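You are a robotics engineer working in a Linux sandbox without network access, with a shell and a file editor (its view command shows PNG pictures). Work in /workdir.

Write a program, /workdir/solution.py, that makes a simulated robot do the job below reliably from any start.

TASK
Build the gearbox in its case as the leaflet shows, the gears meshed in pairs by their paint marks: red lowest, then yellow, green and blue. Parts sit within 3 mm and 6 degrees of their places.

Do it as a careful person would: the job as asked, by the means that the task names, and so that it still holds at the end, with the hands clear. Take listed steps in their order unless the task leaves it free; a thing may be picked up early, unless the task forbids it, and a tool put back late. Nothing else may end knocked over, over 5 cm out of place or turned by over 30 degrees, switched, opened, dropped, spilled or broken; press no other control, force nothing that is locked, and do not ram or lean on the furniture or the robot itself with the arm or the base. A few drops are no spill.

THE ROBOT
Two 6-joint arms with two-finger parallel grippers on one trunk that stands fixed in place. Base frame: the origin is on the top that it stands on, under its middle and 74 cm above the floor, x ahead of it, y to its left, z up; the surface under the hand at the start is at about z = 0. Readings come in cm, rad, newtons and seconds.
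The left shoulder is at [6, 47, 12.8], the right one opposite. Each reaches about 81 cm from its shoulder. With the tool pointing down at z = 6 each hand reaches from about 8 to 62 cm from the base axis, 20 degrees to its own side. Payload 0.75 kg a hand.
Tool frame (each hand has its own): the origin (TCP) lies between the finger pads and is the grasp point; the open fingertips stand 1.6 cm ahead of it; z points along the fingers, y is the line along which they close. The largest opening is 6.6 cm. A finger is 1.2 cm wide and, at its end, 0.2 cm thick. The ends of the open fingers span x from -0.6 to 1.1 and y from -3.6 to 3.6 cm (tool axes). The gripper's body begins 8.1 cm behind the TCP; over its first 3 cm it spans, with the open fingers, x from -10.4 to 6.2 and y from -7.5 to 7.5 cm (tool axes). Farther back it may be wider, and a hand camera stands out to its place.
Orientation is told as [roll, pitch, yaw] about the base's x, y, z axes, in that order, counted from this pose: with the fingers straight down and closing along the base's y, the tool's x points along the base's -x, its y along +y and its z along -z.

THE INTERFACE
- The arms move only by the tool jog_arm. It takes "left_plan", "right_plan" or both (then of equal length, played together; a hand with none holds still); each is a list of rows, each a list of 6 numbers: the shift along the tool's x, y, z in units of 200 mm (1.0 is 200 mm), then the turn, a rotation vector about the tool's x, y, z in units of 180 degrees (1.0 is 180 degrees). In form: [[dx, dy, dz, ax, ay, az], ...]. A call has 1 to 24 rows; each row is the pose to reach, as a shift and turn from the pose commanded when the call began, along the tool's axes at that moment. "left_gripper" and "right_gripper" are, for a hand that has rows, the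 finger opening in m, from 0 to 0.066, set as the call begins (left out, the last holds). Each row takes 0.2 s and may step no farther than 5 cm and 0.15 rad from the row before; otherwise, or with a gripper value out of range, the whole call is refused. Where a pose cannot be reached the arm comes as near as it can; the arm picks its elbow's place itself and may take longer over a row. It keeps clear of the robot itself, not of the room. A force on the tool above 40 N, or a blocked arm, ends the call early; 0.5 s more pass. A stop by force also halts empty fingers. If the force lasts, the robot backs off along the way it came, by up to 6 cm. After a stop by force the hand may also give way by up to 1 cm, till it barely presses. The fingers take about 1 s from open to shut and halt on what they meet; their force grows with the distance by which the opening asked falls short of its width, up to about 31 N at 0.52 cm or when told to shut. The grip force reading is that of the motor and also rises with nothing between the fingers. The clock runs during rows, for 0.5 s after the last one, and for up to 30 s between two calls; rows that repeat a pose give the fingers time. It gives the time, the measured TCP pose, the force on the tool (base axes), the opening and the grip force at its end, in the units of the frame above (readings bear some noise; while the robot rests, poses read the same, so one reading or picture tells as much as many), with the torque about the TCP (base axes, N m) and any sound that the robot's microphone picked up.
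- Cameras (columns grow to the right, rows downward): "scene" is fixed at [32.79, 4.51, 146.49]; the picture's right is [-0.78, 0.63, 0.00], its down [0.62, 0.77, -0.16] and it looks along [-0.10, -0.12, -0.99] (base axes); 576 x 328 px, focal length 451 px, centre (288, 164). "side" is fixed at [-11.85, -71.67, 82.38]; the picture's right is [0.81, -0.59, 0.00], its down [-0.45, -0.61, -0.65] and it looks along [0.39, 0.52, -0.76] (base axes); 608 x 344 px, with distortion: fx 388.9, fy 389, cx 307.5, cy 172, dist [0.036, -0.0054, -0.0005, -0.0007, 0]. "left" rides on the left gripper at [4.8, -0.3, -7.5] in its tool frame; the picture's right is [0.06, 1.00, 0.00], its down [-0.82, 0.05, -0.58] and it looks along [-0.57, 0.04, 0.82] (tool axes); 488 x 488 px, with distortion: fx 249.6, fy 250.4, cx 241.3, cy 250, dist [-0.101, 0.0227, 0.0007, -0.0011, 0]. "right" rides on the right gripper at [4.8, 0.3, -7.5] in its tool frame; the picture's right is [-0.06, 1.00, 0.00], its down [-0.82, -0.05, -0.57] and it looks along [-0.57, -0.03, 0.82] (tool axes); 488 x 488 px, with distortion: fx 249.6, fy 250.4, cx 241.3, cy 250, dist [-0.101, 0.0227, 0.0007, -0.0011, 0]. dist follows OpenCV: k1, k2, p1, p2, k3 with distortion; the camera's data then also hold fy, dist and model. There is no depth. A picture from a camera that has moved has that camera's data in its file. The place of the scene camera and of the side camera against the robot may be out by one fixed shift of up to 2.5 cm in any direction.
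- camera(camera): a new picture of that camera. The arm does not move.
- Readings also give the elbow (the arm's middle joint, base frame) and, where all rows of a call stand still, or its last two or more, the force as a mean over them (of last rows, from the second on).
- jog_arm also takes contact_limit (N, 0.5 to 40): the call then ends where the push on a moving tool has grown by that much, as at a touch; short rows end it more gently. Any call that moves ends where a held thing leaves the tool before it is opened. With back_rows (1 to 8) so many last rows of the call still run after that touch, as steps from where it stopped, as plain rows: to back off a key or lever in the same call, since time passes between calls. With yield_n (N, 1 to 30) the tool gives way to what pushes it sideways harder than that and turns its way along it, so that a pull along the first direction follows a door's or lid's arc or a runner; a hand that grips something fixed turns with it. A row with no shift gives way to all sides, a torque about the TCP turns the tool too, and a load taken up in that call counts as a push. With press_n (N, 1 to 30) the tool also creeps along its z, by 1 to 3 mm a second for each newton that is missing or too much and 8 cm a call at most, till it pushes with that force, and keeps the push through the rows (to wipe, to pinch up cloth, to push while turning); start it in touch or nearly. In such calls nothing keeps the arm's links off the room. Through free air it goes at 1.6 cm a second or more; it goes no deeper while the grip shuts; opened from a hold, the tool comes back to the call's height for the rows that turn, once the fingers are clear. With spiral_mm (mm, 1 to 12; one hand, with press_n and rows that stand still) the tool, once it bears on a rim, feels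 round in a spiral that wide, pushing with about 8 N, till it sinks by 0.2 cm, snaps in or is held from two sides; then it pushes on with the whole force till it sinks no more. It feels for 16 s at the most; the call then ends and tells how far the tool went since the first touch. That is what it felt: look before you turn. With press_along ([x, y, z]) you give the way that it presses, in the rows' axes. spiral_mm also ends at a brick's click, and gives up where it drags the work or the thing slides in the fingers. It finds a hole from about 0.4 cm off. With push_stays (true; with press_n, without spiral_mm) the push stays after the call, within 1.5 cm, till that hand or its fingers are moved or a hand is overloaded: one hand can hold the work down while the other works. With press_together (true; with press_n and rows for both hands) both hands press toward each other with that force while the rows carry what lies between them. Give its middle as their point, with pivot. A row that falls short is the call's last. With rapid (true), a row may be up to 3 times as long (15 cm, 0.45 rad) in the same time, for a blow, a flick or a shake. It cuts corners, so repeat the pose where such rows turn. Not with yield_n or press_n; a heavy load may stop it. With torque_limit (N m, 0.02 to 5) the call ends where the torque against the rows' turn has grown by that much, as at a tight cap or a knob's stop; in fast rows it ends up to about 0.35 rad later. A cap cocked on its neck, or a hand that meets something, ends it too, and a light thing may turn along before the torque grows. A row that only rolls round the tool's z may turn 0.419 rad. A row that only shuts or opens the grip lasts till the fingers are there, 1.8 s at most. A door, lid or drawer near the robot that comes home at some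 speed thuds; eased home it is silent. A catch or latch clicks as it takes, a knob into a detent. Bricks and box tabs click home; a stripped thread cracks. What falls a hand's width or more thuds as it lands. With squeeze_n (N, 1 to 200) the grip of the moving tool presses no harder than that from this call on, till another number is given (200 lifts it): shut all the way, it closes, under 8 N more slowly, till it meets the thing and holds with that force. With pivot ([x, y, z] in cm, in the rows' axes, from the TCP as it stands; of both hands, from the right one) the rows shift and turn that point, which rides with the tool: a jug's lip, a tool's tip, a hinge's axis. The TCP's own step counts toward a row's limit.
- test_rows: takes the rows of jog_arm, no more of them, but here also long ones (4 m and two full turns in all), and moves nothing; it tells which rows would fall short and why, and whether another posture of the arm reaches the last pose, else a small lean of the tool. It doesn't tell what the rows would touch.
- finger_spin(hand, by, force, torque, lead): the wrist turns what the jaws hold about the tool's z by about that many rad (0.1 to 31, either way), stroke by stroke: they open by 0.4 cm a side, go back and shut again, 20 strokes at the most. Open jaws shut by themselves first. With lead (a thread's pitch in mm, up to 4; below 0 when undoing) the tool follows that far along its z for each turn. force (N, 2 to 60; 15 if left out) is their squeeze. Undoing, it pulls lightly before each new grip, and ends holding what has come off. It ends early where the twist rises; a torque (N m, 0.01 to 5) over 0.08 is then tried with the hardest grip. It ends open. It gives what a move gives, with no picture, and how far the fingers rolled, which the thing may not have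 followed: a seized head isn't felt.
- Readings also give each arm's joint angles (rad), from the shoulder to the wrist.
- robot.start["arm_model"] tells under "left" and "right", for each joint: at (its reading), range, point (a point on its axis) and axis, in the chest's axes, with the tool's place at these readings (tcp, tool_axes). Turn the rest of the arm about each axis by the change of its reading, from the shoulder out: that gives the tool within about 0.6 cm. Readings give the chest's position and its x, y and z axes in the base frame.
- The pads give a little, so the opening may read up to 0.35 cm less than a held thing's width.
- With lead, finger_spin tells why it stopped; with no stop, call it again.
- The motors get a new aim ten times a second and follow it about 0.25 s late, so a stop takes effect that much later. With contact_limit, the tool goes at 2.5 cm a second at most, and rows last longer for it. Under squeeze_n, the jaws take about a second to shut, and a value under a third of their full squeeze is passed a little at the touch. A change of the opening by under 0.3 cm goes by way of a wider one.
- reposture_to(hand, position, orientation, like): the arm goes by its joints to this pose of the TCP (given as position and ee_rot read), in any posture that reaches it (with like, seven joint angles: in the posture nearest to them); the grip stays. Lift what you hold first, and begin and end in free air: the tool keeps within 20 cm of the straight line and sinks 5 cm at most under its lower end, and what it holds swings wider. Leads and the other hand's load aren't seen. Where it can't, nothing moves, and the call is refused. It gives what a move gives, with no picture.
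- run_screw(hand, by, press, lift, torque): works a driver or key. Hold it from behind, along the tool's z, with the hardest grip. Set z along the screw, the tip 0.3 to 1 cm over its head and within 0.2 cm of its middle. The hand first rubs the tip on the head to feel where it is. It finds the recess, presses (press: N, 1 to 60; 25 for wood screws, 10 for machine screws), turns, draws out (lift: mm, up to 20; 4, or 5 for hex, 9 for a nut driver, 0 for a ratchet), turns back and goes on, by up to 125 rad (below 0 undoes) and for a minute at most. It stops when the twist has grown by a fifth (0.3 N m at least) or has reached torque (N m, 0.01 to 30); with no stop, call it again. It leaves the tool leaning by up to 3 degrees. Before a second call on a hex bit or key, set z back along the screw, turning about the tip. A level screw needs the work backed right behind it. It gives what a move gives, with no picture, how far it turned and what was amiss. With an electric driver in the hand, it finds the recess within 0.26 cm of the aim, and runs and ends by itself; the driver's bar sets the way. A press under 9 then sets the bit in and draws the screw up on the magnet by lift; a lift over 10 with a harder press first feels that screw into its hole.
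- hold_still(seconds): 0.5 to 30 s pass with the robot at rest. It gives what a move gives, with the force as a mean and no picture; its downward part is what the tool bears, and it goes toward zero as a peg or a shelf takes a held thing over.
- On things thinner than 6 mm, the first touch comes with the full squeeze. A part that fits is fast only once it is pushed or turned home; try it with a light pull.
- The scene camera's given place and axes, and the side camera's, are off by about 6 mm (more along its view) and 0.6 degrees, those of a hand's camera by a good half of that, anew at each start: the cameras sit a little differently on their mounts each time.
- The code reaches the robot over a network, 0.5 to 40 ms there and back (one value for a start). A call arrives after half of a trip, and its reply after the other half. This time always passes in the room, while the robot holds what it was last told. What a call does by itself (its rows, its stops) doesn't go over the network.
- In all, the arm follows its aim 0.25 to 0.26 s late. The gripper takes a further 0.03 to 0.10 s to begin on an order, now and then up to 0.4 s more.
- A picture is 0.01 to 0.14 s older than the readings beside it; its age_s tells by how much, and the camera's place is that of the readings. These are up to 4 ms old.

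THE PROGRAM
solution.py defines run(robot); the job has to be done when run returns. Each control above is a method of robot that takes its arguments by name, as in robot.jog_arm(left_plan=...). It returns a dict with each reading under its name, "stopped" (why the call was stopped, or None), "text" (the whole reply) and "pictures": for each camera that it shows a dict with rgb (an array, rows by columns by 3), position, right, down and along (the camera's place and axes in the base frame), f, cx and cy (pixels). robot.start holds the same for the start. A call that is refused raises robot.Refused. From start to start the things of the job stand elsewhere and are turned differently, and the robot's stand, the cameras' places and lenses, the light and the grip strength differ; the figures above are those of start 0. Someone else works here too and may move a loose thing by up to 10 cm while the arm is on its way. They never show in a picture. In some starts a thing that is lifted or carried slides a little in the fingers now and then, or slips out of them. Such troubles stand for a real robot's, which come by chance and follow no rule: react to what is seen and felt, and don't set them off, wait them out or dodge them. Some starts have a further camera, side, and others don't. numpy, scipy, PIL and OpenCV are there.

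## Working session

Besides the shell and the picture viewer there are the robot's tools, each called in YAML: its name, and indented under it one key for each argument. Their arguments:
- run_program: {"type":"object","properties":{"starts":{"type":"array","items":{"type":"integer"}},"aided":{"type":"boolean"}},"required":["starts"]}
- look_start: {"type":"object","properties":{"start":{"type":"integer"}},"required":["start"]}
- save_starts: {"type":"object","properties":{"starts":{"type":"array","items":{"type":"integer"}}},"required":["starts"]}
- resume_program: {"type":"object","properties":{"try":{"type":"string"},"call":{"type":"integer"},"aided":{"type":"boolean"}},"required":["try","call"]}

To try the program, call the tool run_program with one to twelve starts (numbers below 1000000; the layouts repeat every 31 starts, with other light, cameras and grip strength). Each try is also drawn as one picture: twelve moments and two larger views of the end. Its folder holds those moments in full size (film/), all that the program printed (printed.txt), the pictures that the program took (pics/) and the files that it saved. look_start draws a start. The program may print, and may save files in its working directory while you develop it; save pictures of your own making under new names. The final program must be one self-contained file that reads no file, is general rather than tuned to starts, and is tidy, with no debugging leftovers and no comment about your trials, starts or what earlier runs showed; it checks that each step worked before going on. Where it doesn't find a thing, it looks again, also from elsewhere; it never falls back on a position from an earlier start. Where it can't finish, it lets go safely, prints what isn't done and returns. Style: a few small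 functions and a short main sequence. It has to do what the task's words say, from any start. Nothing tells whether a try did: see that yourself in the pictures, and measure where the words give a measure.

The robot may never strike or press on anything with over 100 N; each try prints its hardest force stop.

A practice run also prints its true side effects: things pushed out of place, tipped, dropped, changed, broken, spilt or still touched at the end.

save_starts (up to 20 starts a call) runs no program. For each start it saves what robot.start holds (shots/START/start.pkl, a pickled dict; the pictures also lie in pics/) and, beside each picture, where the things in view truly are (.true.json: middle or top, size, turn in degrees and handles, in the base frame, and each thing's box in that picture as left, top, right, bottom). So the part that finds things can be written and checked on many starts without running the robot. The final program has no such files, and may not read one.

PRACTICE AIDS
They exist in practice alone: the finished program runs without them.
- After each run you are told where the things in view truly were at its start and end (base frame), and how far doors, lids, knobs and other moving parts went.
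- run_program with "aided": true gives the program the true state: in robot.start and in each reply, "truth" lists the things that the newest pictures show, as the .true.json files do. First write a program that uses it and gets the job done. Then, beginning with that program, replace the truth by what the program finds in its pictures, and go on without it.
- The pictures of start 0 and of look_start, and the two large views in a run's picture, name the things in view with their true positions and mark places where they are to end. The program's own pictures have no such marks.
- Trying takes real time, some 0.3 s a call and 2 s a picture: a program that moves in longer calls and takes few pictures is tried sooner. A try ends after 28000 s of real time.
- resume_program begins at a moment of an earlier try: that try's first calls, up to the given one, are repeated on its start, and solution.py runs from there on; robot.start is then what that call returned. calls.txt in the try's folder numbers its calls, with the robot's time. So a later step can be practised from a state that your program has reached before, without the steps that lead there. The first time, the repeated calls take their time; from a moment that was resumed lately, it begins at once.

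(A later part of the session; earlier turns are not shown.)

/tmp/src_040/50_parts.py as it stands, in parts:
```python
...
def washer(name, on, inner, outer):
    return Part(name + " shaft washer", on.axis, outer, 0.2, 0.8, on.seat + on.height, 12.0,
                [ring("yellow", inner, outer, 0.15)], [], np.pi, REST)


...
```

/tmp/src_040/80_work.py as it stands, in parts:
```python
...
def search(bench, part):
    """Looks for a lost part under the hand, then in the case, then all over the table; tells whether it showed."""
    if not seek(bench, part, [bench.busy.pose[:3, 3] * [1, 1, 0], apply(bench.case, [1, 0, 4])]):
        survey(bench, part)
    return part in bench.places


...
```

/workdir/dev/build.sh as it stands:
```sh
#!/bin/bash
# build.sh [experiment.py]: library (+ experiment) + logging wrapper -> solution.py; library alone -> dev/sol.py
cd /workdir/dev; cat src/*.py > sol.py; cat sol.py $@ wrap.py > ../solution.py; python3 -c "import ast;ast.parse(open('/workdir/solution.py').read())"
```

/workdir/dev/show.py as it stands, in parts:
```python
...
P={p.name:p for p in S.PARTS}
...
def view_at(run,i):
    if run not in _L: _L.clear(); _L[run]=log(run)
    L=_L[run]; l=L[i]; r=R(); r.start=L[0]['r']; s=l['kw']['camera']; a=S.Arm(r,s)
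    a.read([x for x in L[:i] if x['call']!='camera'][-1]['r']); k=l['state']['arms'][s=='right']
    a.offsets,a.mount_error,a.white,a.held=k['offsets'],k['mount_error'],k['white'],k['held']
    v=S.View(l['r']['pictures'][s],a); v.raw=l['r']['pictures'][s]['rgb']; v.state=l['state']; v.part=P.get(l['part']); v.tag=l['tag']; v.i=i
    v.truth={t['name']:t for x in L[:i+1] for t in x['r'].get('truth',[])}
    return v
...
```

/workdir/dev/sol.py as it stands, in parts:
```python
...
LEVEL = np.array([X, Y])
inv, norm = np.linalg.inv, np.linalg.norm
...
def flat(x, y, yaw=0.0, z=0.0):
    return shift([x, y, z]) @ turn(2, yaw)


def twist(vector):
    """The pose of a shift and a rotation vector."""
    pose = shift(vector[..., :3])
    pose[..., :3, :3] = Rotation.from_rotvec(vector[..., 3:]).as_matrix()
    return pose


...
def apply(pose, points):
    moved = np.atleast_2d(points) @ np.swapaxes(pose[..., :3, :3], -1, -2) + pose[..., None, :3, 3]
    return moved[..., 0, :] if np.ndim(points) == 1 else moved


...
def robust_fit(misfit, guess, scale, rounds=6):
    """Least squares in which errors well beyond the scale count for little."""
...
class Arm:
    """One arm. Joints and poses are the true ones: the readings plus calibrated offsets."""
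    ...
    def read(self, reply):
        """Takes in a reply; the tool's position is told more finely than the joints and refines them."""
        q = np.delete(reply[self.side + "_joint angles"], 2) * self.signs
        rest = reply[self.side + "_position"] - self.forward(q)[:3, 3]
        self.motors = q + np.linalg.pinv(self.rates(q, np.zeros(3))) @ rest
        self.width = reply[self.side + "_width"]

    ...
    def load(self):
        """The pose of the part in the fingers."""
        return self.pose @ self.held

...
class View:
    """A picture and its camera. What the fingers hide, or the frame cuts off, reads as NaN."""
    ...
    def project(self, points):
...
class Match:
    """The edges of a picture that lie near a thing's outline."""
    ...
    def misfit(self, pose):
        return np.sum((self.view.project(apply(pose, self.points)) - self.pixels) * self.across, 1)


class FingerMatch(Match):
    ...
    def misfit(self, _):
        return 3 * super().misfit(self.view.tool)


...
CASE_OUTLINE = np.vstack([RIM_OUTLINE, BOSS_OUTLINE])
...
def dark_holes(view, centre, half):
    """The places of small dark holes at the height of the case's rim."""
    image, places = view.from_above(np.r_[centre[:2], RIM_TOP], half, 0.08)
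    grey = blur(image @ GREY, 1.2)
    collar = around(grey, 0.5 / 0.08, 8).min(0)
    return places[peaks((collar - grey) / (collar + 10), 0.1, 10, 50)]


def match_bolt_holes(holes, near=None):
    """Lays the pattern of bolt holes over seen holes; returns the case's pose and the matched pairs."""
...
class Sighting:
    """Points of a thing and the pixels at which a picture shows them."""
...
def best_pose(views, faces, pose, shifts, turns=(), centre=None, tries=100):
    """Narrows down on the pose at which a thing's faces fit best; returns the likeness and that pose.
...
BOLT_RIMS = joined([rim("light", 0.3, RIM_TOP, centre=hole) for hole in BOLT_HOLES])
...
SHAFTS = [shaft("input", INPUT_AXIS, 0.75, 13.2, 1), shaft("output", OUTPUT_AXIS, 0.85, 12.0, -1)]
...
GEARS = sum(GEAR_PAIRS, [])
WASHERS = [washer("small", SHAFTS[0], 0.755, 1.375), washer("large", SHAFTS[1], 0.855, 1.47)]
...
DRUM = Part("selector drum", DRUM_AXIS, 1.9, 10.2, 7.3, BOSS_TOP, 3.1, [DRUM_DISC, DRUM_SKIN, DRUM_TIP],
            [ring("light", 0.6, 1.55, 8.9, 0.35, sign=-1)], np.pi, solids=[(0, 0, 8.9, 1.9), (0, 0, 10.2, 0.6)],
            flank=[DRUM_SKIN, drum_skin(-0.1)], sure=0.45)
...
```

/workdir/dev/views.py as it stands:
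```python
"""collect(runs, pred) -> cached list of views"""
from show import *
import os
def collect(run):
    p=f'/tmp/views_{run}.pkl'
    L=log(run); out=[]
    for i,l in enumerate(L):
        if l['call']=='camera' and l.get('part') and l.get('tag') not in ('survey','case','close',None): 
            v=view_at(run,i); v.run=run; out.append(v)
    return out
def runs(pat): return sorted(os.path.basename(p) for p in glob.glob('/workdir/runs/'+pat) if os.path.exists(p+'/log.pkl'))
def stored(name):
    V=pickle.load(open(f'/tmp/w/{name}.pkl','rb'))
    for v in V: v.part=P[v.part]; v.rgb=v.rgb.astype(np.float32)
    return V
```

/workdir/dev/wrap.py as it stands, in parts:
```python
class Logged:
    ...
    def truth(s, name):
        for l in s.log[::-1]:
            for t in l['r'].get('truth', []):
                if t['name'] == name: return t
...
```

View /workdir/pics/a.png

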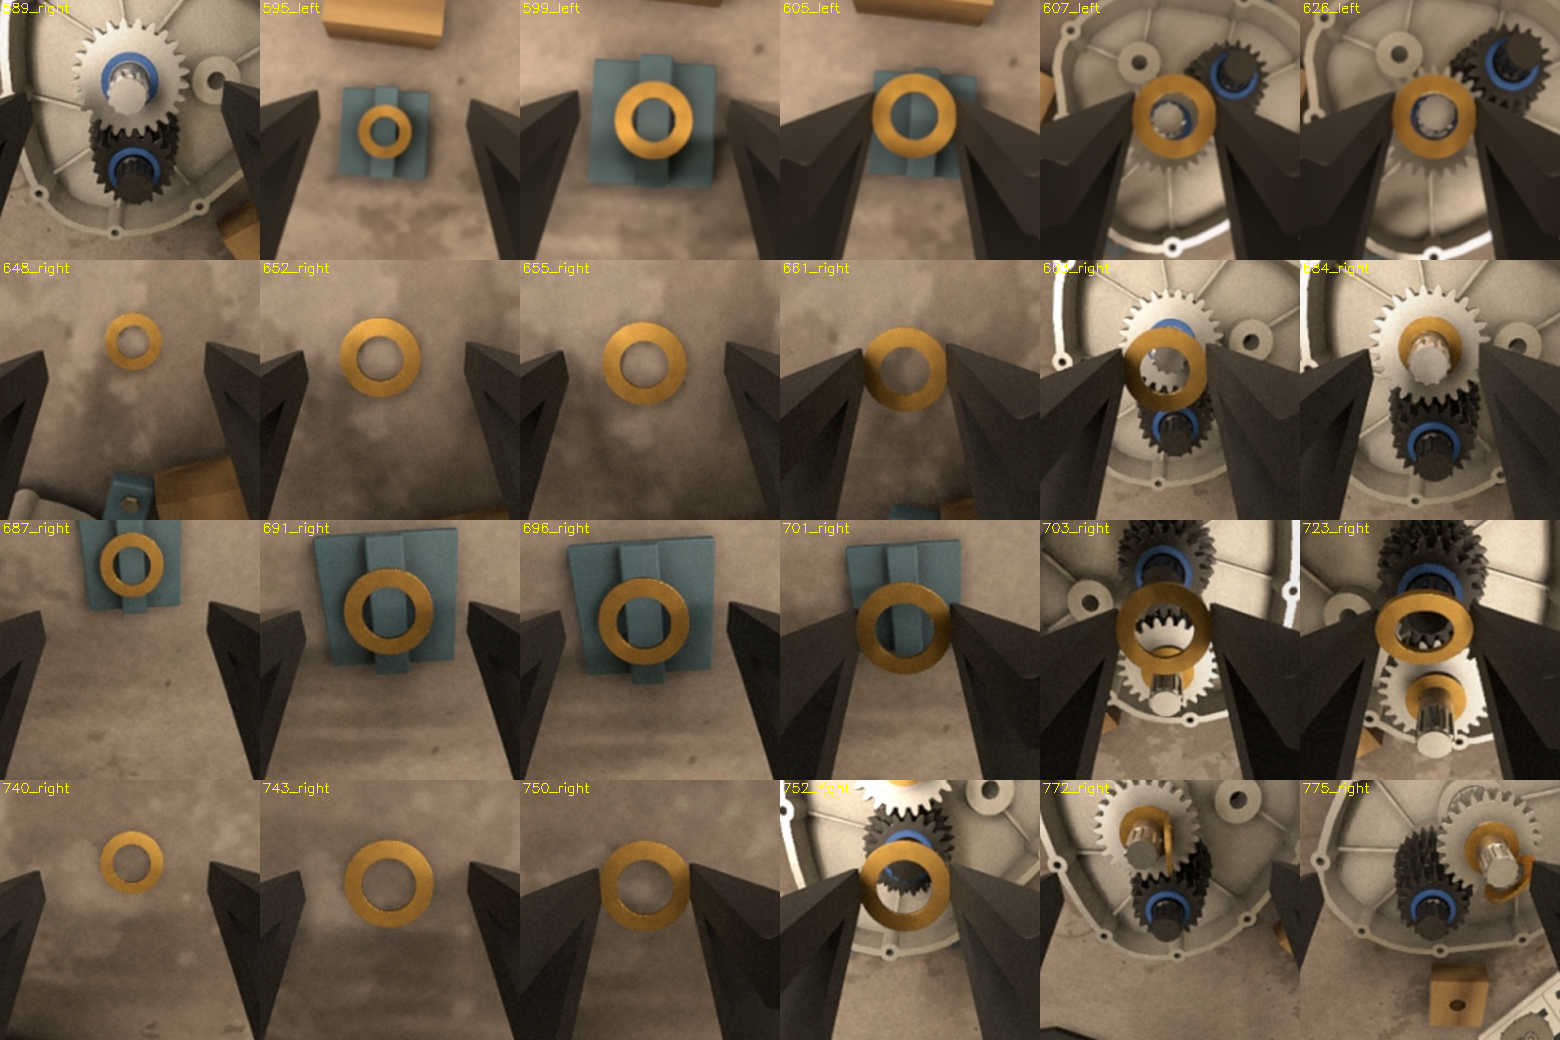

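```bash
cd /workdir/dev; cat > x48.py <<'E'
"""shaft tops in the 'after' views, and how the next fit went"""
from views import *
from sol import *
import re
out=[]
for run in sys.argv[2:]:
    L=log(run); txt=open(f'/workdir/runs/{run}/out.txt').read()
    sinks=[(int(m[1]),np.array(m[2].split(),float),m[3]) for m in re.finditer(r'\[(\d+) \d+s\]\s+sink \[([^\]]*)\] (T\[[^\]]*\])',txt)]
    for i,l in enumerate(L):
        if l['call']=='camera' and l.get('tag')=='after' and P[l['part']] in GEARS+WASHERS+[DRUM,SHAFTS[0]]:
            v=view_at(run,i); case=v.state['case']; row=dict(run=run,i=i,part=l['part'],side=v.arm.side,tops=[])
            s,c=best_pose([v],[BOLT_RIMS],case,0.6*LEVEL); row['drift']=(s,(c-case)[:2,3])
            for sh in SHAFTS:
                home=case@flat(*sh.axis,z=sh.seat); s,p=best_pose([v],sh.faces,home,0.4*LEVEL); row['tops'].append((s,(p-home)[:2,3]))
            row['sinks']=[x for x in sinks if x[0]>i][:1]; row['next']=next((x['begin'] for x in L[i:] if 'begin' in x),None)
            row['true']=[np.array(v.truth[sh.name]['centre'][:2])-apply(case,[*sh.axis,0])[:2] for sh in SHAFTS]
            out.append(row)
pickle.dump(out,open(f'/tmp/w/tops_{sys.argv[1]}.pkl','wb'))
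E
./build.sh spy.py; python3 final.py >/dev/null; time (python3 x48.py a $(cd ../runs; ls -d 039_*) & python3 x48.py b $(cd ../runs; ls -d 037_*); wait)
cat > x49.py <<'E'
import pickle,glob,numpy as np
np.set_printoptions(precision=2,suppress=True,linewidth=200)
R=sum([pickle.load(open(f,'rb')) for f in sorted(glob.glob('/tmp/w/tops_*.pkl'))],[])
ab=lambda n:''.join(w[0] for w in n.replace('marked ','').split())
for run in ('039_start241','039_start234','037_start225'):
  for r in R:
    if r['run']==run: print(run[-3:],ab(r['part']).ljust(3),r['side'][0],'drift %.2f'%r['drift'][0],r['drift'][1],*['| %.2f %s'%t for t in r['tops']],ab(r['next']),len(r['sinks'][0][1]))
for k in (0,1):
    s=np.array([r['tops'][k][0] for r in R]); d=np.array([r['tops'][k][1] for r in R])
    print(k,'score pct',np.percentile(s,[1,5,25,50]),'off pct',np.percentile(np.linalg.norm(d[s>.58],axis=1),[50,75,90,97,100]),d[s>.58].mean(0))
E
python3 x49.py
```

```text
241 is  l drift 0.90 [0.03 0.01] | 0.78 [0.04 0.01] | 0.43 [0.36 0.19] rig 21
241 rig l drift 0.87 [ 0.03 -0.02] | 0.83 [ 0.01 -0.  ] | 0.89 [-0.04  0.03] rog 18
241 rog r drift 0.91 [ 0.01 -0.05] | 0.89 [ 0.09 -0.05] | 0.53 [-0.03 -0.1 ] yog 12
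241 yog r drift 0.90 [-0.01 -0.01] | 0.87 [0.03 0.  ] | 0.61 [ 0.1  -0.06] yig 14
241 yig l drift 0.87 [ 0.05 -0.02] | 0.84 [-0.14  0.18] | 0.86 [-0.01 -0.02] gig 12
241 gig l drift 0.88 [ 0.04 -0.02] | 0.90 [-0.14  0.18] | 0.88 [ 0.   -0.03] gog 11
241 gog r drift 0.90 [ 0.02 -0.03] | 0.89 [-0.1   0.21] | 0.77 [-0.06 -0.13] bog 9
241 bog r drift 0.88 [ 0.   -0.03] | 0.90 [-0.13  0.15] | 0.77 [-0.04 -0.08] big 11
241 big l drift 0.80 [ 0.   -0.02] | 0.91 [-0.1   0.21] | 0.87 [-0.02 -0.14] ssw 4
241 ssw l drift 0.89 [0.01 0.01] | 0.70 [-0.03 -0.05] | 0.82 [-0.02 -0.15] lsw 9
241 lsw r drift 0.93 [-0.02  0.01] | 0.61 [-0.05  0.02] | 0.80 [0.01 0.06] sd 5
241 sd  r drift 0.66 [-0.05 -0.  ] | 0.88 [-0.03  0.02] | 0.00 [-0. -0.] bp 11
234 is  l drift 0.91 [0.03 0.  ] | 0.69 [ 0.01 -0.02] | 0.84 [0.03 0.  ] rig 18
234 rig l drift 0.89 [-0.07 -0.03] | 0.75 [ 0.03 -0.06] | 0.83 [ 0.06 -0.08] rog 20
234 rog r drift 0.85 [-0.02 -0.01] | 0.84 [ 0.05 -0.01] | 0.56 [ 0.01 -0.2 ] yog 9
234 yog r drift 0.84 [-0.01 -0.04] | 0.86 [ 0.06 -0.07] | 0.61 [ 0.1  -0.09] yig 13
234 yig l drift 0.88 [ 0.03 -0.01] | 0.87 [-0.1   0.02] | 0.88 [ 0.04 -0.04] gig 11
234 gig l drift 0.89 [0.09 0.04] | 0.64 [-0.02  0.22] | 0.82 [0.02 0.02] gog 11
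234 gog l drift 0.89 [0.01 0.01] | 0.54 [-0.29  0.22] | 0.65 [0.01 0.18] bog 8
234 bog r drift 0.81 [-0.  0.] | 0.87 [-0.05  0.24] | 0.81 [0.13 0.19] big 10
234 big l drift 0.90 [0.09 0.05] | 0.56 [-0.02  0.16] | 0.75 [-0.04  0.25] ssw 11
234 ssw l drift 0.90 [0.07 0.03] | 0.71 [-0.09  0.01] | 0.84 [0.05 0.16] lsw 9
234 lsw r drift 0.90 [-0.01  0.02] | 0.62 [-0.06  0.09] | 0.79 [0.06 0.13] sd 7
234 sd  l drift 0.91 [ 0.02 -0.02] | 0.58 [-0.1   0.04] | 0.82 [-0.02  0.06] bp 11
225 is  l drift 0.83 [-0.02 -0.02] | 0.81 [0.04 0.02] | 0.49 [0.55 0.06] rig 17
225 rig l drift 0.88 [-0.05  0.01] | 0.80 [-0.06  0.06] | 0.85 [0.02 0.08] rog 16
225 rog r drift 0.90 [-0.03  0.  ] | 0.89 [-0.04 -0.08] | 0.44 [ 0.03 -0.12] yog 13
225 yog r drift 0.89 [0. 0.] | 0.91 [0.13 0.01] | 0.81 [0.22 0.15] yig 16
225 yig l drift 0.87 [-0.07 -0.01] | 0.83 [-0.09  0.12] | 0.85 [0.05 0.18] gig 13
225 gig l drift 0.86 [-0.04 -0.02] | 0.87 [ 0.08 -0.07] | 0.87 [0.08 0.13] gog 9
225 gog r drift 0.87 [0.03 0.06] | 0.92 [0.22 0.16] | 0.80 [0.08 0.04] bog 8
225 bog r drift 0.90 [ 0.01 -0.  ] | 0.92 [0.2  0.04] | 0.83 [0.06 0.04] big 10
225 big l drift 0.81 [-0.04 -0.03] | 0.89 [ 0.09 -0.07] | 0.85 [-0.03  0.06] ssw 15
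225 ssw l drift 0.88 [-0.05  0.02] | 0.77 [ 0.17 -0.1 ] | 0.79 [-0.01  0.1 ] lsw 12
225 lsw r drift 0.92 [-0.03  0.01] | 0.75 [0.05 0.03] | 0.74 [0.07 0.1 ] sd 8
225 sd  l drift 0.68 [-0.1  -0.05] | 0.87 [0.04 0.03] | 0.83 [0.04 0.17] bp 4
0 score pct [0.38 0.59 0.74 0.84] off pct [0.13 0.22 0.29 0.36 0.54] [-0.03  0.09]
1 score pct [0.   0.49 0.76 0.82] off pct [0.1  0.17 0.21 0.28 0.33] [-0.    0.02]
real	0m32.768s
user	0m58.617s
sys	0m3.939s
```

```bash
cd /workdir/dev; cat > x50.py <<'E'
import pickle,glob,numpy as np,re
np.set_printoptions(precision=2,suppress=True,linewidth=200)
R=sum([pickle.load(open(f,'rb')) for f in sorted(glob.glob('/tmp/w/tops_*.pkl'))],[])
ab=lambda n:''.join(w[0] for w in n.replace('marked ','').split())
for names in (('ssw',),('lsw',),('big','gig','yig'),('bog','gog','yog')):
    rows=[]
    for r in R:
        if r['next'] and ab(r['next']) in names and r['sinks']:
            k=ab(r['next']) in('lsw','bog','gog','yog'); s,d=r['tops'][k]; z=r['sinks'][0][1]
            if s>.58 and z[0]>2: rows.append((np.linalg.norm(d),(z>z[0]-1.4).sum(),z[-1]))
    rows=np.array(rows); print(names)
    for lo,hi in ((0,.1),(.1,.17),(.17,.25),(.25,1)):
        m=(rows[:,0]>=lo)&(rows[:,0]<hi); print('  ',lo,hi,m.sum(),np.sort(rows[m,1]).astype(int))
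E
python3 x50.py
cat > x51.py <<'E'
"""shaft tops in an unaided run's picture, with the camera fitted on the case"""
from sol import *; import json,sys
np.set_printoptions(precision=2,suppress=True)
case=flat(32,-15)
for n in ('571_right','589_right','684_right','772_right'):
    d='/workdir/runs/040_start245/pics/'+n; p=json.load(open(d+'.json')); p['rgb']=cv2.imread(d+'.png')[...,::-1]; v=View(p)
    class A: white=np.ones(3,np.float32)*150
    v.arm=A; pose,pts,holes=match_bolt_holes(dark_holes(v,case[:3,3],18),case); m=Sighting(v,pts,v.project(holes))
    pose=pose@twist(robust_fit(lambda x:m.misfit(pose@twist(x)),np.zeros(6),3))
    for reach in (3,1.5):
        m=Match(v,pose,CASE_OUTLINE,reach); pose=pose@twist(robust_fit(lambda x:m.misfit(pose@twist(x)),np.zeros(6),.4))
    print(n,len(pts),np.median(abs(m.misfit(pose))).round(2),[(round(float(s),2),apply(inv(h),q[:3,3])[:2]) for sh in SHAFTS for h in [pose@flat(*sh.axis,z=sh.seat)] for s,q in [best_pose([v],sh.faces,h,0.4*pose[:3,:2].T)]])
E
python3 x51.py
```

```text
('ssw',)
   0 0.1 6 [7 7 7 8 8 9]
   0.1 0.17 4 [6 7 8 8]
   0.17 0.25 6 [7 7 8 8 8 8]
   0.25 1 4 [6 8 8 8]
('lsw',)
   0 0.1 11 [ 5  5  6  6  7  7  7  7  8  8 12]
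   0.1 0.17 5 [6 6 6 7 8]
   0.17 0.25 4 [6 6 6 7]
   0.25 1 0 []
('big', 'gig', 'yig')
   0 0.1 17 [4 4 4 4 4 4 4 4 4 4 4 4 4 5 5 5 5]
   0.1 0.17 17 [4 4 4 4 4 4 4 4 4 5 5 5 5 5 5 5 5]
   0.17 0.25 17 [4 4 4 4 4 4 4 4 4 4 5 5 5 5 5 5 5]
   0.25 1 17 [4 4 4 4 4 4 4 4 4 4 5 5 5 5 5 5 5]
('bog', 'gog', 'yog')
   0 0.1 22 [3 3 3 3 4 4 4 4 4 4 4 4 4 4 4 4 4 5 5 5 5 5]
   0.1 0.17 18 [3 4 4 4 4 4 4 4 4 4 4 4 4 4 4 5 5 5]
   0.17 0.25 12 [3 3 3 3 4 4 4 4 4 5 5 7]
   0.25 1 4 [4 4 4 5]
571_right 7 0.2 [(0.34, array([ 0.11, -0.34])), (0.43, array([-0.41, -0.12]))]
589_right 7 0.17 [(0.77, array([0.02, 0.23])), (0.8, array([0.09, 0.25]))]
684_right 6 0.18 [(0.74, array([0.24, 0.26])), (0.82, array([ 0.1 , -0.12]))]
772_right 9 0.19 [(0.84, array([0.12, 0.17])), (0.85, array([-0.22, -0.07]))]
```

```bash
cd /workdir/dev; cat > x52.py <<'E'
import glob,re,numpy as np
np.set_printoptions(precision=2,suppress=True,linewidth=200)
n=0
for f in sorted(glob.glob('/workdir/runs/03[3-9]*/out.txt')):
    txt=open(f).read()
    for m in re.finditer(r'===== (\w+) shaft washer(.*?)(?======|\Z)',txt,re.S):
        b=m[2]; s=re.search(r'plan (\w+) lean (\S+) roll (\S+).*?settle \d (\[[^\]]*\]) (T\[[^\]]*\] tilt \d+)[^\n]*\n\[(\d+) \d+s\]\s+sink \[([^\]]*)\] (T\[[^\]]*\] tilt \d+)',b,re.S)
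        if not s: continue
        z=np.array(s[7].split(),float); n+=1
        if z[0]>2 and (z[-1]>0.6 or (z>z[0]-1.4).sum()>9): print(f[14:26],m[1],s[1],s[2],s[3],s[6],s[5],'->',s[8],'\n     ',z)
print(n)
E
python3 x52.py; cat x18.py
```

```text
033_start51/ small left 0.3 -2.6 823 T[42.0, 2.3, 15.7] tilt 4 -> T[42.0, 2.3, 14.9] tilt 13 
      [3.87 4.03 3.54 3.97 3.16 3.52 3.21 3.05 3.18]
033_start59/ small left 0.6 -2.5 579 T[32.1, -13.0, 16.0] tilt 1 -> T[32.0, -12.7, 15.0] tilt 1 
      [3.9  4.13 3.11 3.63 3.11 3.37 3.1  3.28 3.29]
033_start59/ large right 0.1 -0.7 649 T[14.6, -19.0, 0.7] tilt 18 -> T[14.6, -18.9, 0.7] tilt 18 
      [2.15 2.15 2.14]
034_start136 large right 0.4 2.5 596 T[37.1, 2.9, 15.1] tilt 0 -> T[37.1, 3.0, 12.3] tilt 7 
      [2.49 1.98 1.9  2.01 1.95 1.92 1.66 1.67 1.6  1.32 0.79 0.08 0.06]
035_start174 small left 0.2 -2.3 616 T[31.9, 2.1, 16.2] tilt 0 -> T[31.9, 1.7, 14.6] tilt 52 
      [3.72 3.47 3.38 3.25 2.97 2.82 2.7  2.59 2.42 2.39 2.35 2.34 2.28]
035_start183 small left 0.6 2.7 567 T[31.9, -12.8, 16.4] tilt 2 -> T[32.0, -12.6, 15.0] tilt 8 
      [4.73 4.02 3.89 3.61 3.64 3.16 3.17 3.09 2.84 2.84 2.95 3.07 2.97]
036_start202 small left 0.3 -2.6 658 T[42.0, 2.1, 16.1] tilt 0 -> T[41.9, 1.8, 15.1] tilt 1 
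      [3.76 3.39 3.25 3.22 3.06 2.89 2.88 2.88 2.89 2.89]
037_start225 large right 0.3 2.4 694 T[42.0, -2.1, 15.0] tilt 0 -> T[42.0, -1.8, 13.3] tilt 58 
      [2.17 2.09 2.23 1.9  1.65 1.62 1.36 1.24 1.2  1.18 1.16 1.07]
132
"""x18.py RUN name a b: truth of a part, tool position, force per call"""
from views import *
L=log(sys.argv[1]); T={}
for i,l in enumerate(L[:int(sys.argv[4])]):
    T.update({t['name']:t for t in l['r'].get('truth',[])})
    if i<int(sys.argv[3]): continue
    t=T[sys.argv[2]]
    if l['call']!='jog_arm': print(i,'cam',l.get('tag')); continue
    s='left' if 'left_plan' in l['kw'] else 'right'; r=l['r']
    print(i,s,len(l['kw'][s+'_plan']),r[s+'_position'],r[s+'_wrist_force'],r[s+'_width'],t['centre'],t['tilt'],(r['stopped'] or '')[:60])
```

```bash
cd /workdir/dev; cat > x53.py <<'E'
"""x53.py RUN name a b: believed load vs axis, truth, force per call"""
from views import *
from sol import *
np.set_printoptions(precision=2,suppress=True,linewidth=200)
for run,name,b in [a.split(':') for a in sys.argv[1:]]:
  b=int(b); part=P[name+' shaft washer']; g='blue marked %s gear'%('input' if name=='small' else 'output')
  L=log(run); T={}; r0=R(); r0.start=L[0]['r']; print(run,name)
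  for i,l in enumerate(L[:b]):
    T.update({t['name']:t for t in l['r'].get('truth',[])})
    if 'state' in l: st=l['state']
    if i<b-16 or l['call']!='jog_arm': continue
    s='left' if 'left_plan' in l['kw'] else 'right'; r=l['r']; a=Arm(r0,s); k=st['arms'][s=='right']; a.offsets,a.held=k['offsets'],k['held']; a.read(r)
    ax=apply(st['case'],[*part.axis,part.entry]); t=T[part.name]
    print(i,len(l['kw'][s+'_plan']),'bel',a.load[:3,3]-ax,'true',np.array(t['centre'])-ax-[0,0,.1],t['tilt'],'gear',(np.array(T[g]['centre'])-ax)[:2],'F',r[s+'_wrist_force'],r[s+'_width'])
  print('tool y',a.pose[:3,1])
E
python3 x53.py 037_start225:large:694 035_start174:small:616 036_start202:small:658 035_start183:small:567
```

```text
037_start225 large
679 1 bel [0.09 0.03 0.11] true [0.53 0.63 0.1 ] 1 gear [0.43 0.53] F [10.8, 10.1, 2.6] 2.77
680 8 bel [-0.27  0.18  1.11] true [0.13 0.73 1.1 ] 1 gear [0.43 0.53] F [-1.8, -0.7, -0.2] 2.77
681 8 bel [0.08 0.01 1.1 ] true [0.43 0.63 1.1 ] 0 gear [0.43 0.53] F [1.0, 1.1, 2.5] 2.77
682 8 bel [-0.06 -0.01  0.37] true [0.33 0.53 0.4 ] 1 gear [0.43 0.53] F [7.6, 6.3, 3.1] 2.77
683 8 bel [-0.04 -0.06  0.29] true [0.33 0.53 0.3 ] 1 gear [0.43 0.53] F [-2.8, -3.1, -1.7] 2.77
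684 8 bel [0.11 0.12 0.43] true [0.53 0.73 0.5 ] 1 gear [0.43 0.53] F [3.4, 1.0, 2.3] 2.77
685 8 bel [-0.11  0.04  0.1 ] true [0.23 0.63 0.1 ] 5 gear [0.33 0.43] F [-1.9, -1.1, -0.5] 2.77
686 8 bel [-0.13  0.04 -0.15] true [ 0.23  0.63 -0.1 ] 13 gear [0.33 0.43] F [-4.4, -4.8, -1.9] 2.77
687 8 bel [-0.08 -0.01 -0.18] true [ 0.33  0.63 -0.1 ] 26 gear [0.33 0.53] F [-4.7, -4.6, -0.3] 2.77
688 8 bel [-0.09  0.   -0.44] true [ 0.33  0.63 -0.4 ] 35 gear [0.33 0.43] F [-1.7, -2.2, -0.5] 2.77
689 8 bel [-0.02  0.08 -0.56] true [ 0.33  0.63 -0.5 ] 41 gear [0.43 0.43] F [-0.1, 0.5, 2.5] 2.77
690 8 bel [ 0.07  0.2  -0.6 ] true [ 0.43  0.83 -0.5 ] 42 gear [0.43 0.53] F [-4.2, -5.5, 6.2] 2.77
691 8 bel [ 0.1   0.23 -0.62] true [ 0.53  0.83 -0.5 ] 44 gear [0.53 0.53] F [-6.7, -6.3, 6.9] 2.77
692 8 bel [ 0.09  0.37 -0.64] true [ 0.53  0.93 -0.6 ] 49 gear [0.53 0.63] F [-6.2, -5.8, 5.1] 2.77
693 8 bel [ 0.1   0.38 -0.73] true [ 0.53  0.93 -0.6 ] 58 gear [0.43 0.43] F [-6.0, -5.3, 6.3] 2.77
tool y [ 1.   -0.02  0.01]
035_start174 small
600 8 bel [0.05 0.1  0.99] true [-0.74 -0.53  1.  ] 0 gear [-0.64 -0.33] F [1.9, -4.8, 2.2] 2.59
601 8 bel [0.14 0.05 0.99] true [-0.64 -0.63  1.1 ] 0 gear [-0.64 -0.33] F [1.9, -4.2, 2.0] 2.59
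602 8 bel [-0.   -0.06  1.02] true [-0.74 -0.63  1.1 ] 0 gear [-0.64 -0.33] F [3.3, -6.0, 3.2] 2.59
603 8 bel [-0.03  0.03  0.72] true [-0.84 -0.63  0.8 ] 0 gear [-0.64 -0.33] F [3.5, -5.6, 3.0] 2.59
604 8 bel [-0.06  0.09  0.47] true [-0.84 -0.53  0.5 ] 0 gear [-0.64 -0.33] F [0.7, -1.1, 0.2] 2.59
605 8 bel [-0.04  0.06  0.38] true [-0.84 -0.53  0.4 ] 0 gear [-0.64 -0.33] F [1.7, -4.2, 1.6] 2.59
606 8 bel [ 0.02 -0.01  0.25] true [-0.74 -0.63  0.3 ] 0 gear [-0.64 -0.33] F [0.2, -1.7, 1.7] 2.59
607 8 bel [-0.01  0.04 -0.03] true [-0.74 -0.63 -0.  ] 0 gear [-0.64 -0.33] F [1.4, -1.4, 1.2] 2.59
608 8 bel [ 0.05 -0.03 -0.18] true [-0.74 -0.63 -0.1 ] 11 gear [-0.64 -0.33] F [0.3, -0.9, 0.6] 2.59
609 8 bel [ 0.02 -0.01 -0.3 ] true [-0.74 -0.63 -0.2 ] 20 gear [-0.64 -0.33] F [2.2, -4.1, 2.1] 2.59
610 8 bel [ 0.07 -0.07 -0.41] true [-0.74 -0.73 -0.3 ] 25 gear [-0.64 -0.43] F [1.9, -2.0, 3.5] 2.59
611 8 bel [ 0.04  0.02 -0.58] true [-0.74 -0.63 -0.5 ] 42 gear [-0.64 -0.43] F [1.4, -0.9, 3.7] 2.59
612 8 bel [ 0.09 -0.1  -0.61] true [-0.64 -0.73 -0.5 ] 42 gear [-0.64 -0.43] F [3.8, -4.0, 6.4] 2.59
613 8 bel [ 0.14 -0.32 -0.65] true [-0.64 -0.93 -0.5 ] 44 gear [-0.54 -0.63] F [3.3, -4.2, 12.2] 2.59
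614 8 bel [ 0.12 -0.3  -0.66] true [-0.64 -0.93 -0.5 ] 45 gear [-0.64 -0.63] F [2.0, -2.5, 9.1] 2.59
615 8 bel [ 0.07 -0.36 -0.72] true [-0.64 -0.93 -0.6 ] 51 gear [-0.64 -0.63] F [3.5, -4.5, 11.3] 2.59
tool y [-0.99  0.17 -0.02]
036_start202 small
642 24 bel [0.63 0.44 4.04] true [0.32 0.71 4.1 ] 1 gear [-0.28  0.61] F [2.6, -1.6, 3.4] 2.58
643 1 bel [0.65 0.39 3.96] true [0.42 0.71 4.1 ] 1 gear [-0.28  0.61] F [0.8, -1.1, 3.6] 2.58
645 2 bel [0.83 0.35 1.29] true [0.52 0.61 1.4 ] 2 gear [-0.28  0.61] F [7.5, -8.9, 4.3] 2.58
646 8 bel [0.51 0.05 1.29] true [0.22 0.41 1.4 ] 2 gear [-0.28  0.61] F [6.1, -5.9, 3.9] 2.58
647 8 bel [0.07 0.05 0.9 ] true [-0.28  0.31  1.  ] 0 gear [-0.28  0.61] F [2.6, -4.0, 2.2] 2.58
648 8 bel [0.16 0.06 0.76] true [-0.18  0.41  0.8 ] 0 gear [-0.28  0.61] F [4.6, -4.4, 1.7] 2.58
649 8 bel [0.08 0.03 0.39] true [-0.28  0.31  0.5 ] 1 gear [-0.28  0.61] F [4.9, -4.9, 2.4] 2.58
650 8 bel [0.03 0.07 0.25] true [-0.28  0.41  0.4 ] 1 gear [-0.28  0.61] F [5.8, -6.2, 2.9] 2.58
651 8 bel [0.05 0.04 0.22] true [-0.28  0.41  0.3 ] 1 gear [-0.28  0.61] F [2.2, -2.5, 0.2] 2.58
652 8 bel [0.02 0.02 0.06] true [-0.28  0.31  0.1 ] 2 gear [-0.28  0.61] F [0.8, -1.2, 0.9] 2.58
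653 8 bel [ 0.04  0.04 -0.11] true [-0.28  0.31 -0.  ] 2 gear [-0.28  0.61] F [-3.4, 2.5, -1.2] 2.58
654 8 bel [ 0.11 -0.09 -0.12] true [-0.18  0.21 -0.  ] 2 gear [-0.18  0.61] F [4.4, -4.0, 5.3] 2.58
655 8 bel [ 0.07 -0.19 -0.12] true [-0.28  0.11 -0.  ] 2 gear [-0.18  0.61] F [6.3, -7.4, 9.0] 2.58
656 8 bel [ 0.   -0.24 -0.11] true [-0.28  0.11 -0.  ] 2 gear [-0.18  0.61] F [7.6, -8.4, 7.7] 2.58
657 8 bel [-0.08 -0.24 -0.11] true [-0.38  0.11 -0.  ] 2 gear [-0.18  0.61] F [5.9, -7.9, 8.9] 2.58
tool y [-0.99 -0.17 -0.01]
035_start183 small
551 8 bel [-0.01 -0.14  0.72] true [-0.17 -0.37  0.8 ] 1 gear [-0.07 -0.07] F [2.9, -11.9, 2.4] 2.6
552 8 bel [-0.03  0.06  0.62] true [-0.17 -0.07  0.7 ] 1 gear [-0.07 -0.07] F [5.1, -17.4, 3.4] 2.6
553 8 bel [-0.07 -0.02  1.23] true [-0.17 -0.17  1.3 ] 2 gear [-0.07 -0.07] F [4.5, -14.5, 3.5] 2.6
554 8 bel [-0.01 -0.01  1.73] true [-0.17 -0.17  1.8 ] 2 gear [-0.07 -0.07] F [3.0, -10.5, 3.4] 2.6
555 8 bel [0.28 0.3  1.02] true [0.13 0.13 1.1 ] 1 gear [-0.07 -0.07] F [-2.6, 9.3, -4.4] 2.6
556 8 bel [ 0.02 -0.01  0.9 ] true [-0.17 -0.17  1.  ] 2 gear [-0.07 -0.07] F [-0.4, 0.2, -0.7] 2.6
557 8 bel [ 0.02 -0.02  0.61] true [-0.17 -0.17  0.7 ] 2 gear [-0.07 -0.07] F [1.2, -3.8, 0.3] 2.6
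558 8 bel [ 0.03 -0.04  0.64] true [-0.07 -0.17  0.7 ] 2 gear [-0.07 -0.07] F [3.2, -10.9, 2.9] 2.6
559 8 bel [0.35 0.32 0.16] true [0.23 0.13 0.3 ] 1 gear [-0.07 -0.07] F [-2.7, 10.2, -4.1] 2.6
560 8 bel [-0.15 -0.16  0.17] true [-0.27 -0.37  0.3 ] 1 gear [-0.07 -0.07] F [3.7, -10.4, 3.5] 2.6
561 8 bel [-0.18 -0.13  0.09] true [-0.37 -0.27  0.2 ] 1 gear [-0.07 -0.07] F [3.2, -9.3, 3.2] 2.6
562 8 bel [ 0.19  0.29 -0.16] true [ 0.03  0.13 -0.1 ] 1 gear [ 0.03 -0.07] F [-3.2, 9.8, -3.9] 2.6
563 8 bel [ 0.1  -0.09 -0.16] true [-0.07 -0.27 -0.1 ] 1 gear [ 0.03 -0.07] F [3.4, -9.5, 2.3] 2.6
564 8 bel [ 0.17  0.16 -0.05] true [ 0.03  0.03 -0.  ] 1 gear [-0.07 -0.17] F [-3.3, 12.9, -3.6] 2.6
565 8 bel [0.2  0.21 0.07] true [0.03 0.03 0.2 ] 1 gear [ 0.03 -0.27] F [-5.0, 14.6, -3.4] 2.6
566 8 bel [ 0.13  0.16 -0.03] true [-0.07  0.03 -0.  ] 3 gear [ 0.13 -0.27] F [-4.7, 14.6, -3.7] 2.6
tool y [-0.64 -0.77  0.01]
```

```bash
cd /workdir/dev; cat > x54.py <<'E'
import glob,re,numpy as np,collections
np.set_printoptions(precision=2,suppress=True,linewidth=200)
C=collections.Counter()
for f in sorted(glob.glob('/workdir/runs/03[4-9]*/out.txt')):
    txt=open(f).read()
    for m in re.finditer(r'===== (\w+) shaft washer(.*?)(?======|\Z)',txt,re.S):
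      for s in re.finditer(r'settle \d \[([^\]]*)\][^\n]*\n\[(\d+) \d+s\]\s+sink \[([^\]]*)\] T\[[^\]]*\] tilt (\d+)',m[2]):
        z=np.array(s[3].split(),float); e=np.array(s[1].split(),float)
        if len(z)<6 or z[0]<2.1: continue
        aimed=lowest=(3 if m[1]=='small' else 1.8)+1.1+e[2]; entry=aimed-1.1; stuck=0; st=[]
        for h in z:
            ent=lowest>entry-.5; drop=min(.22 if ent else 1,aimed-max(lowest-(.7 if ent else 1.3),-.9)); aimed-=drop
            stuck=stuck+1 if h>max(lowest-.15,aimed+.5) else 0; lowest=min(lowest,h); st.append(stuck*(h>.5))
        C[(z[-1]<.6,max(st))]+=1
        if max(st)>=2 and z[-1]<.6 and z[0]>2.3: print(f[14:26],m[1],z,st)
print(sorted(C.items()))
E
python3 x54.py | cut -c1-220 | sed 's/np.int64(\([0-9]\))/\1/g'
```

```text
034_start134 small [4.02 3.5  3.18 3.23 2.68 2.55 2.57 2.17 1.15 0.55 0.54 0.53 0.53 0.53] [0, 0, 0, 0, 0, 0, 0, 0, 0, 0
034_start136 large [2.49 1.98 1.9  2.01 1.95 1.92 1.66 1.67 1.6  1.32 0.79 0.08 0.06] [0, 0, 0, 0, 0, 0, 0, 1, 2, 0, np.
035_start155 small [3.82 3.62 3.41 3.33 3.18 2.66 2.77 2.64 1.87 1.12 0.55 0.56 0.57 0.58 0.57] [0, 0, 0, 0, 0, 0, 0, 1, 0, np.int
036_start202 small [ 3.81  3.75  3.64  3.43  3.29  3.05  2.88  2.87  2.84  2.84  2.82  1.31  1.07  0.19 -0.68] [0, 0, 0, 0, 0, 0, 0, 0, np.i
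039_start233 small [4.36 3.86 4.17 3.78 3.01 3.77 3.21 3.19 2.19 1.85 1.37 0.78 0.46 0.47 0.47 0.46 0.46] [1, 0, 1, 2, 0, 1, 2, 3, np.int64(
[((np.False_, 3), 1), ((np.False_, 4), 5), ((np.True_, 0), 93), ((np.True_, 1), 4), ((np.True_, 2), 1), ((np.True_, 3), 2), ((np.True_, 4), 2)]
```

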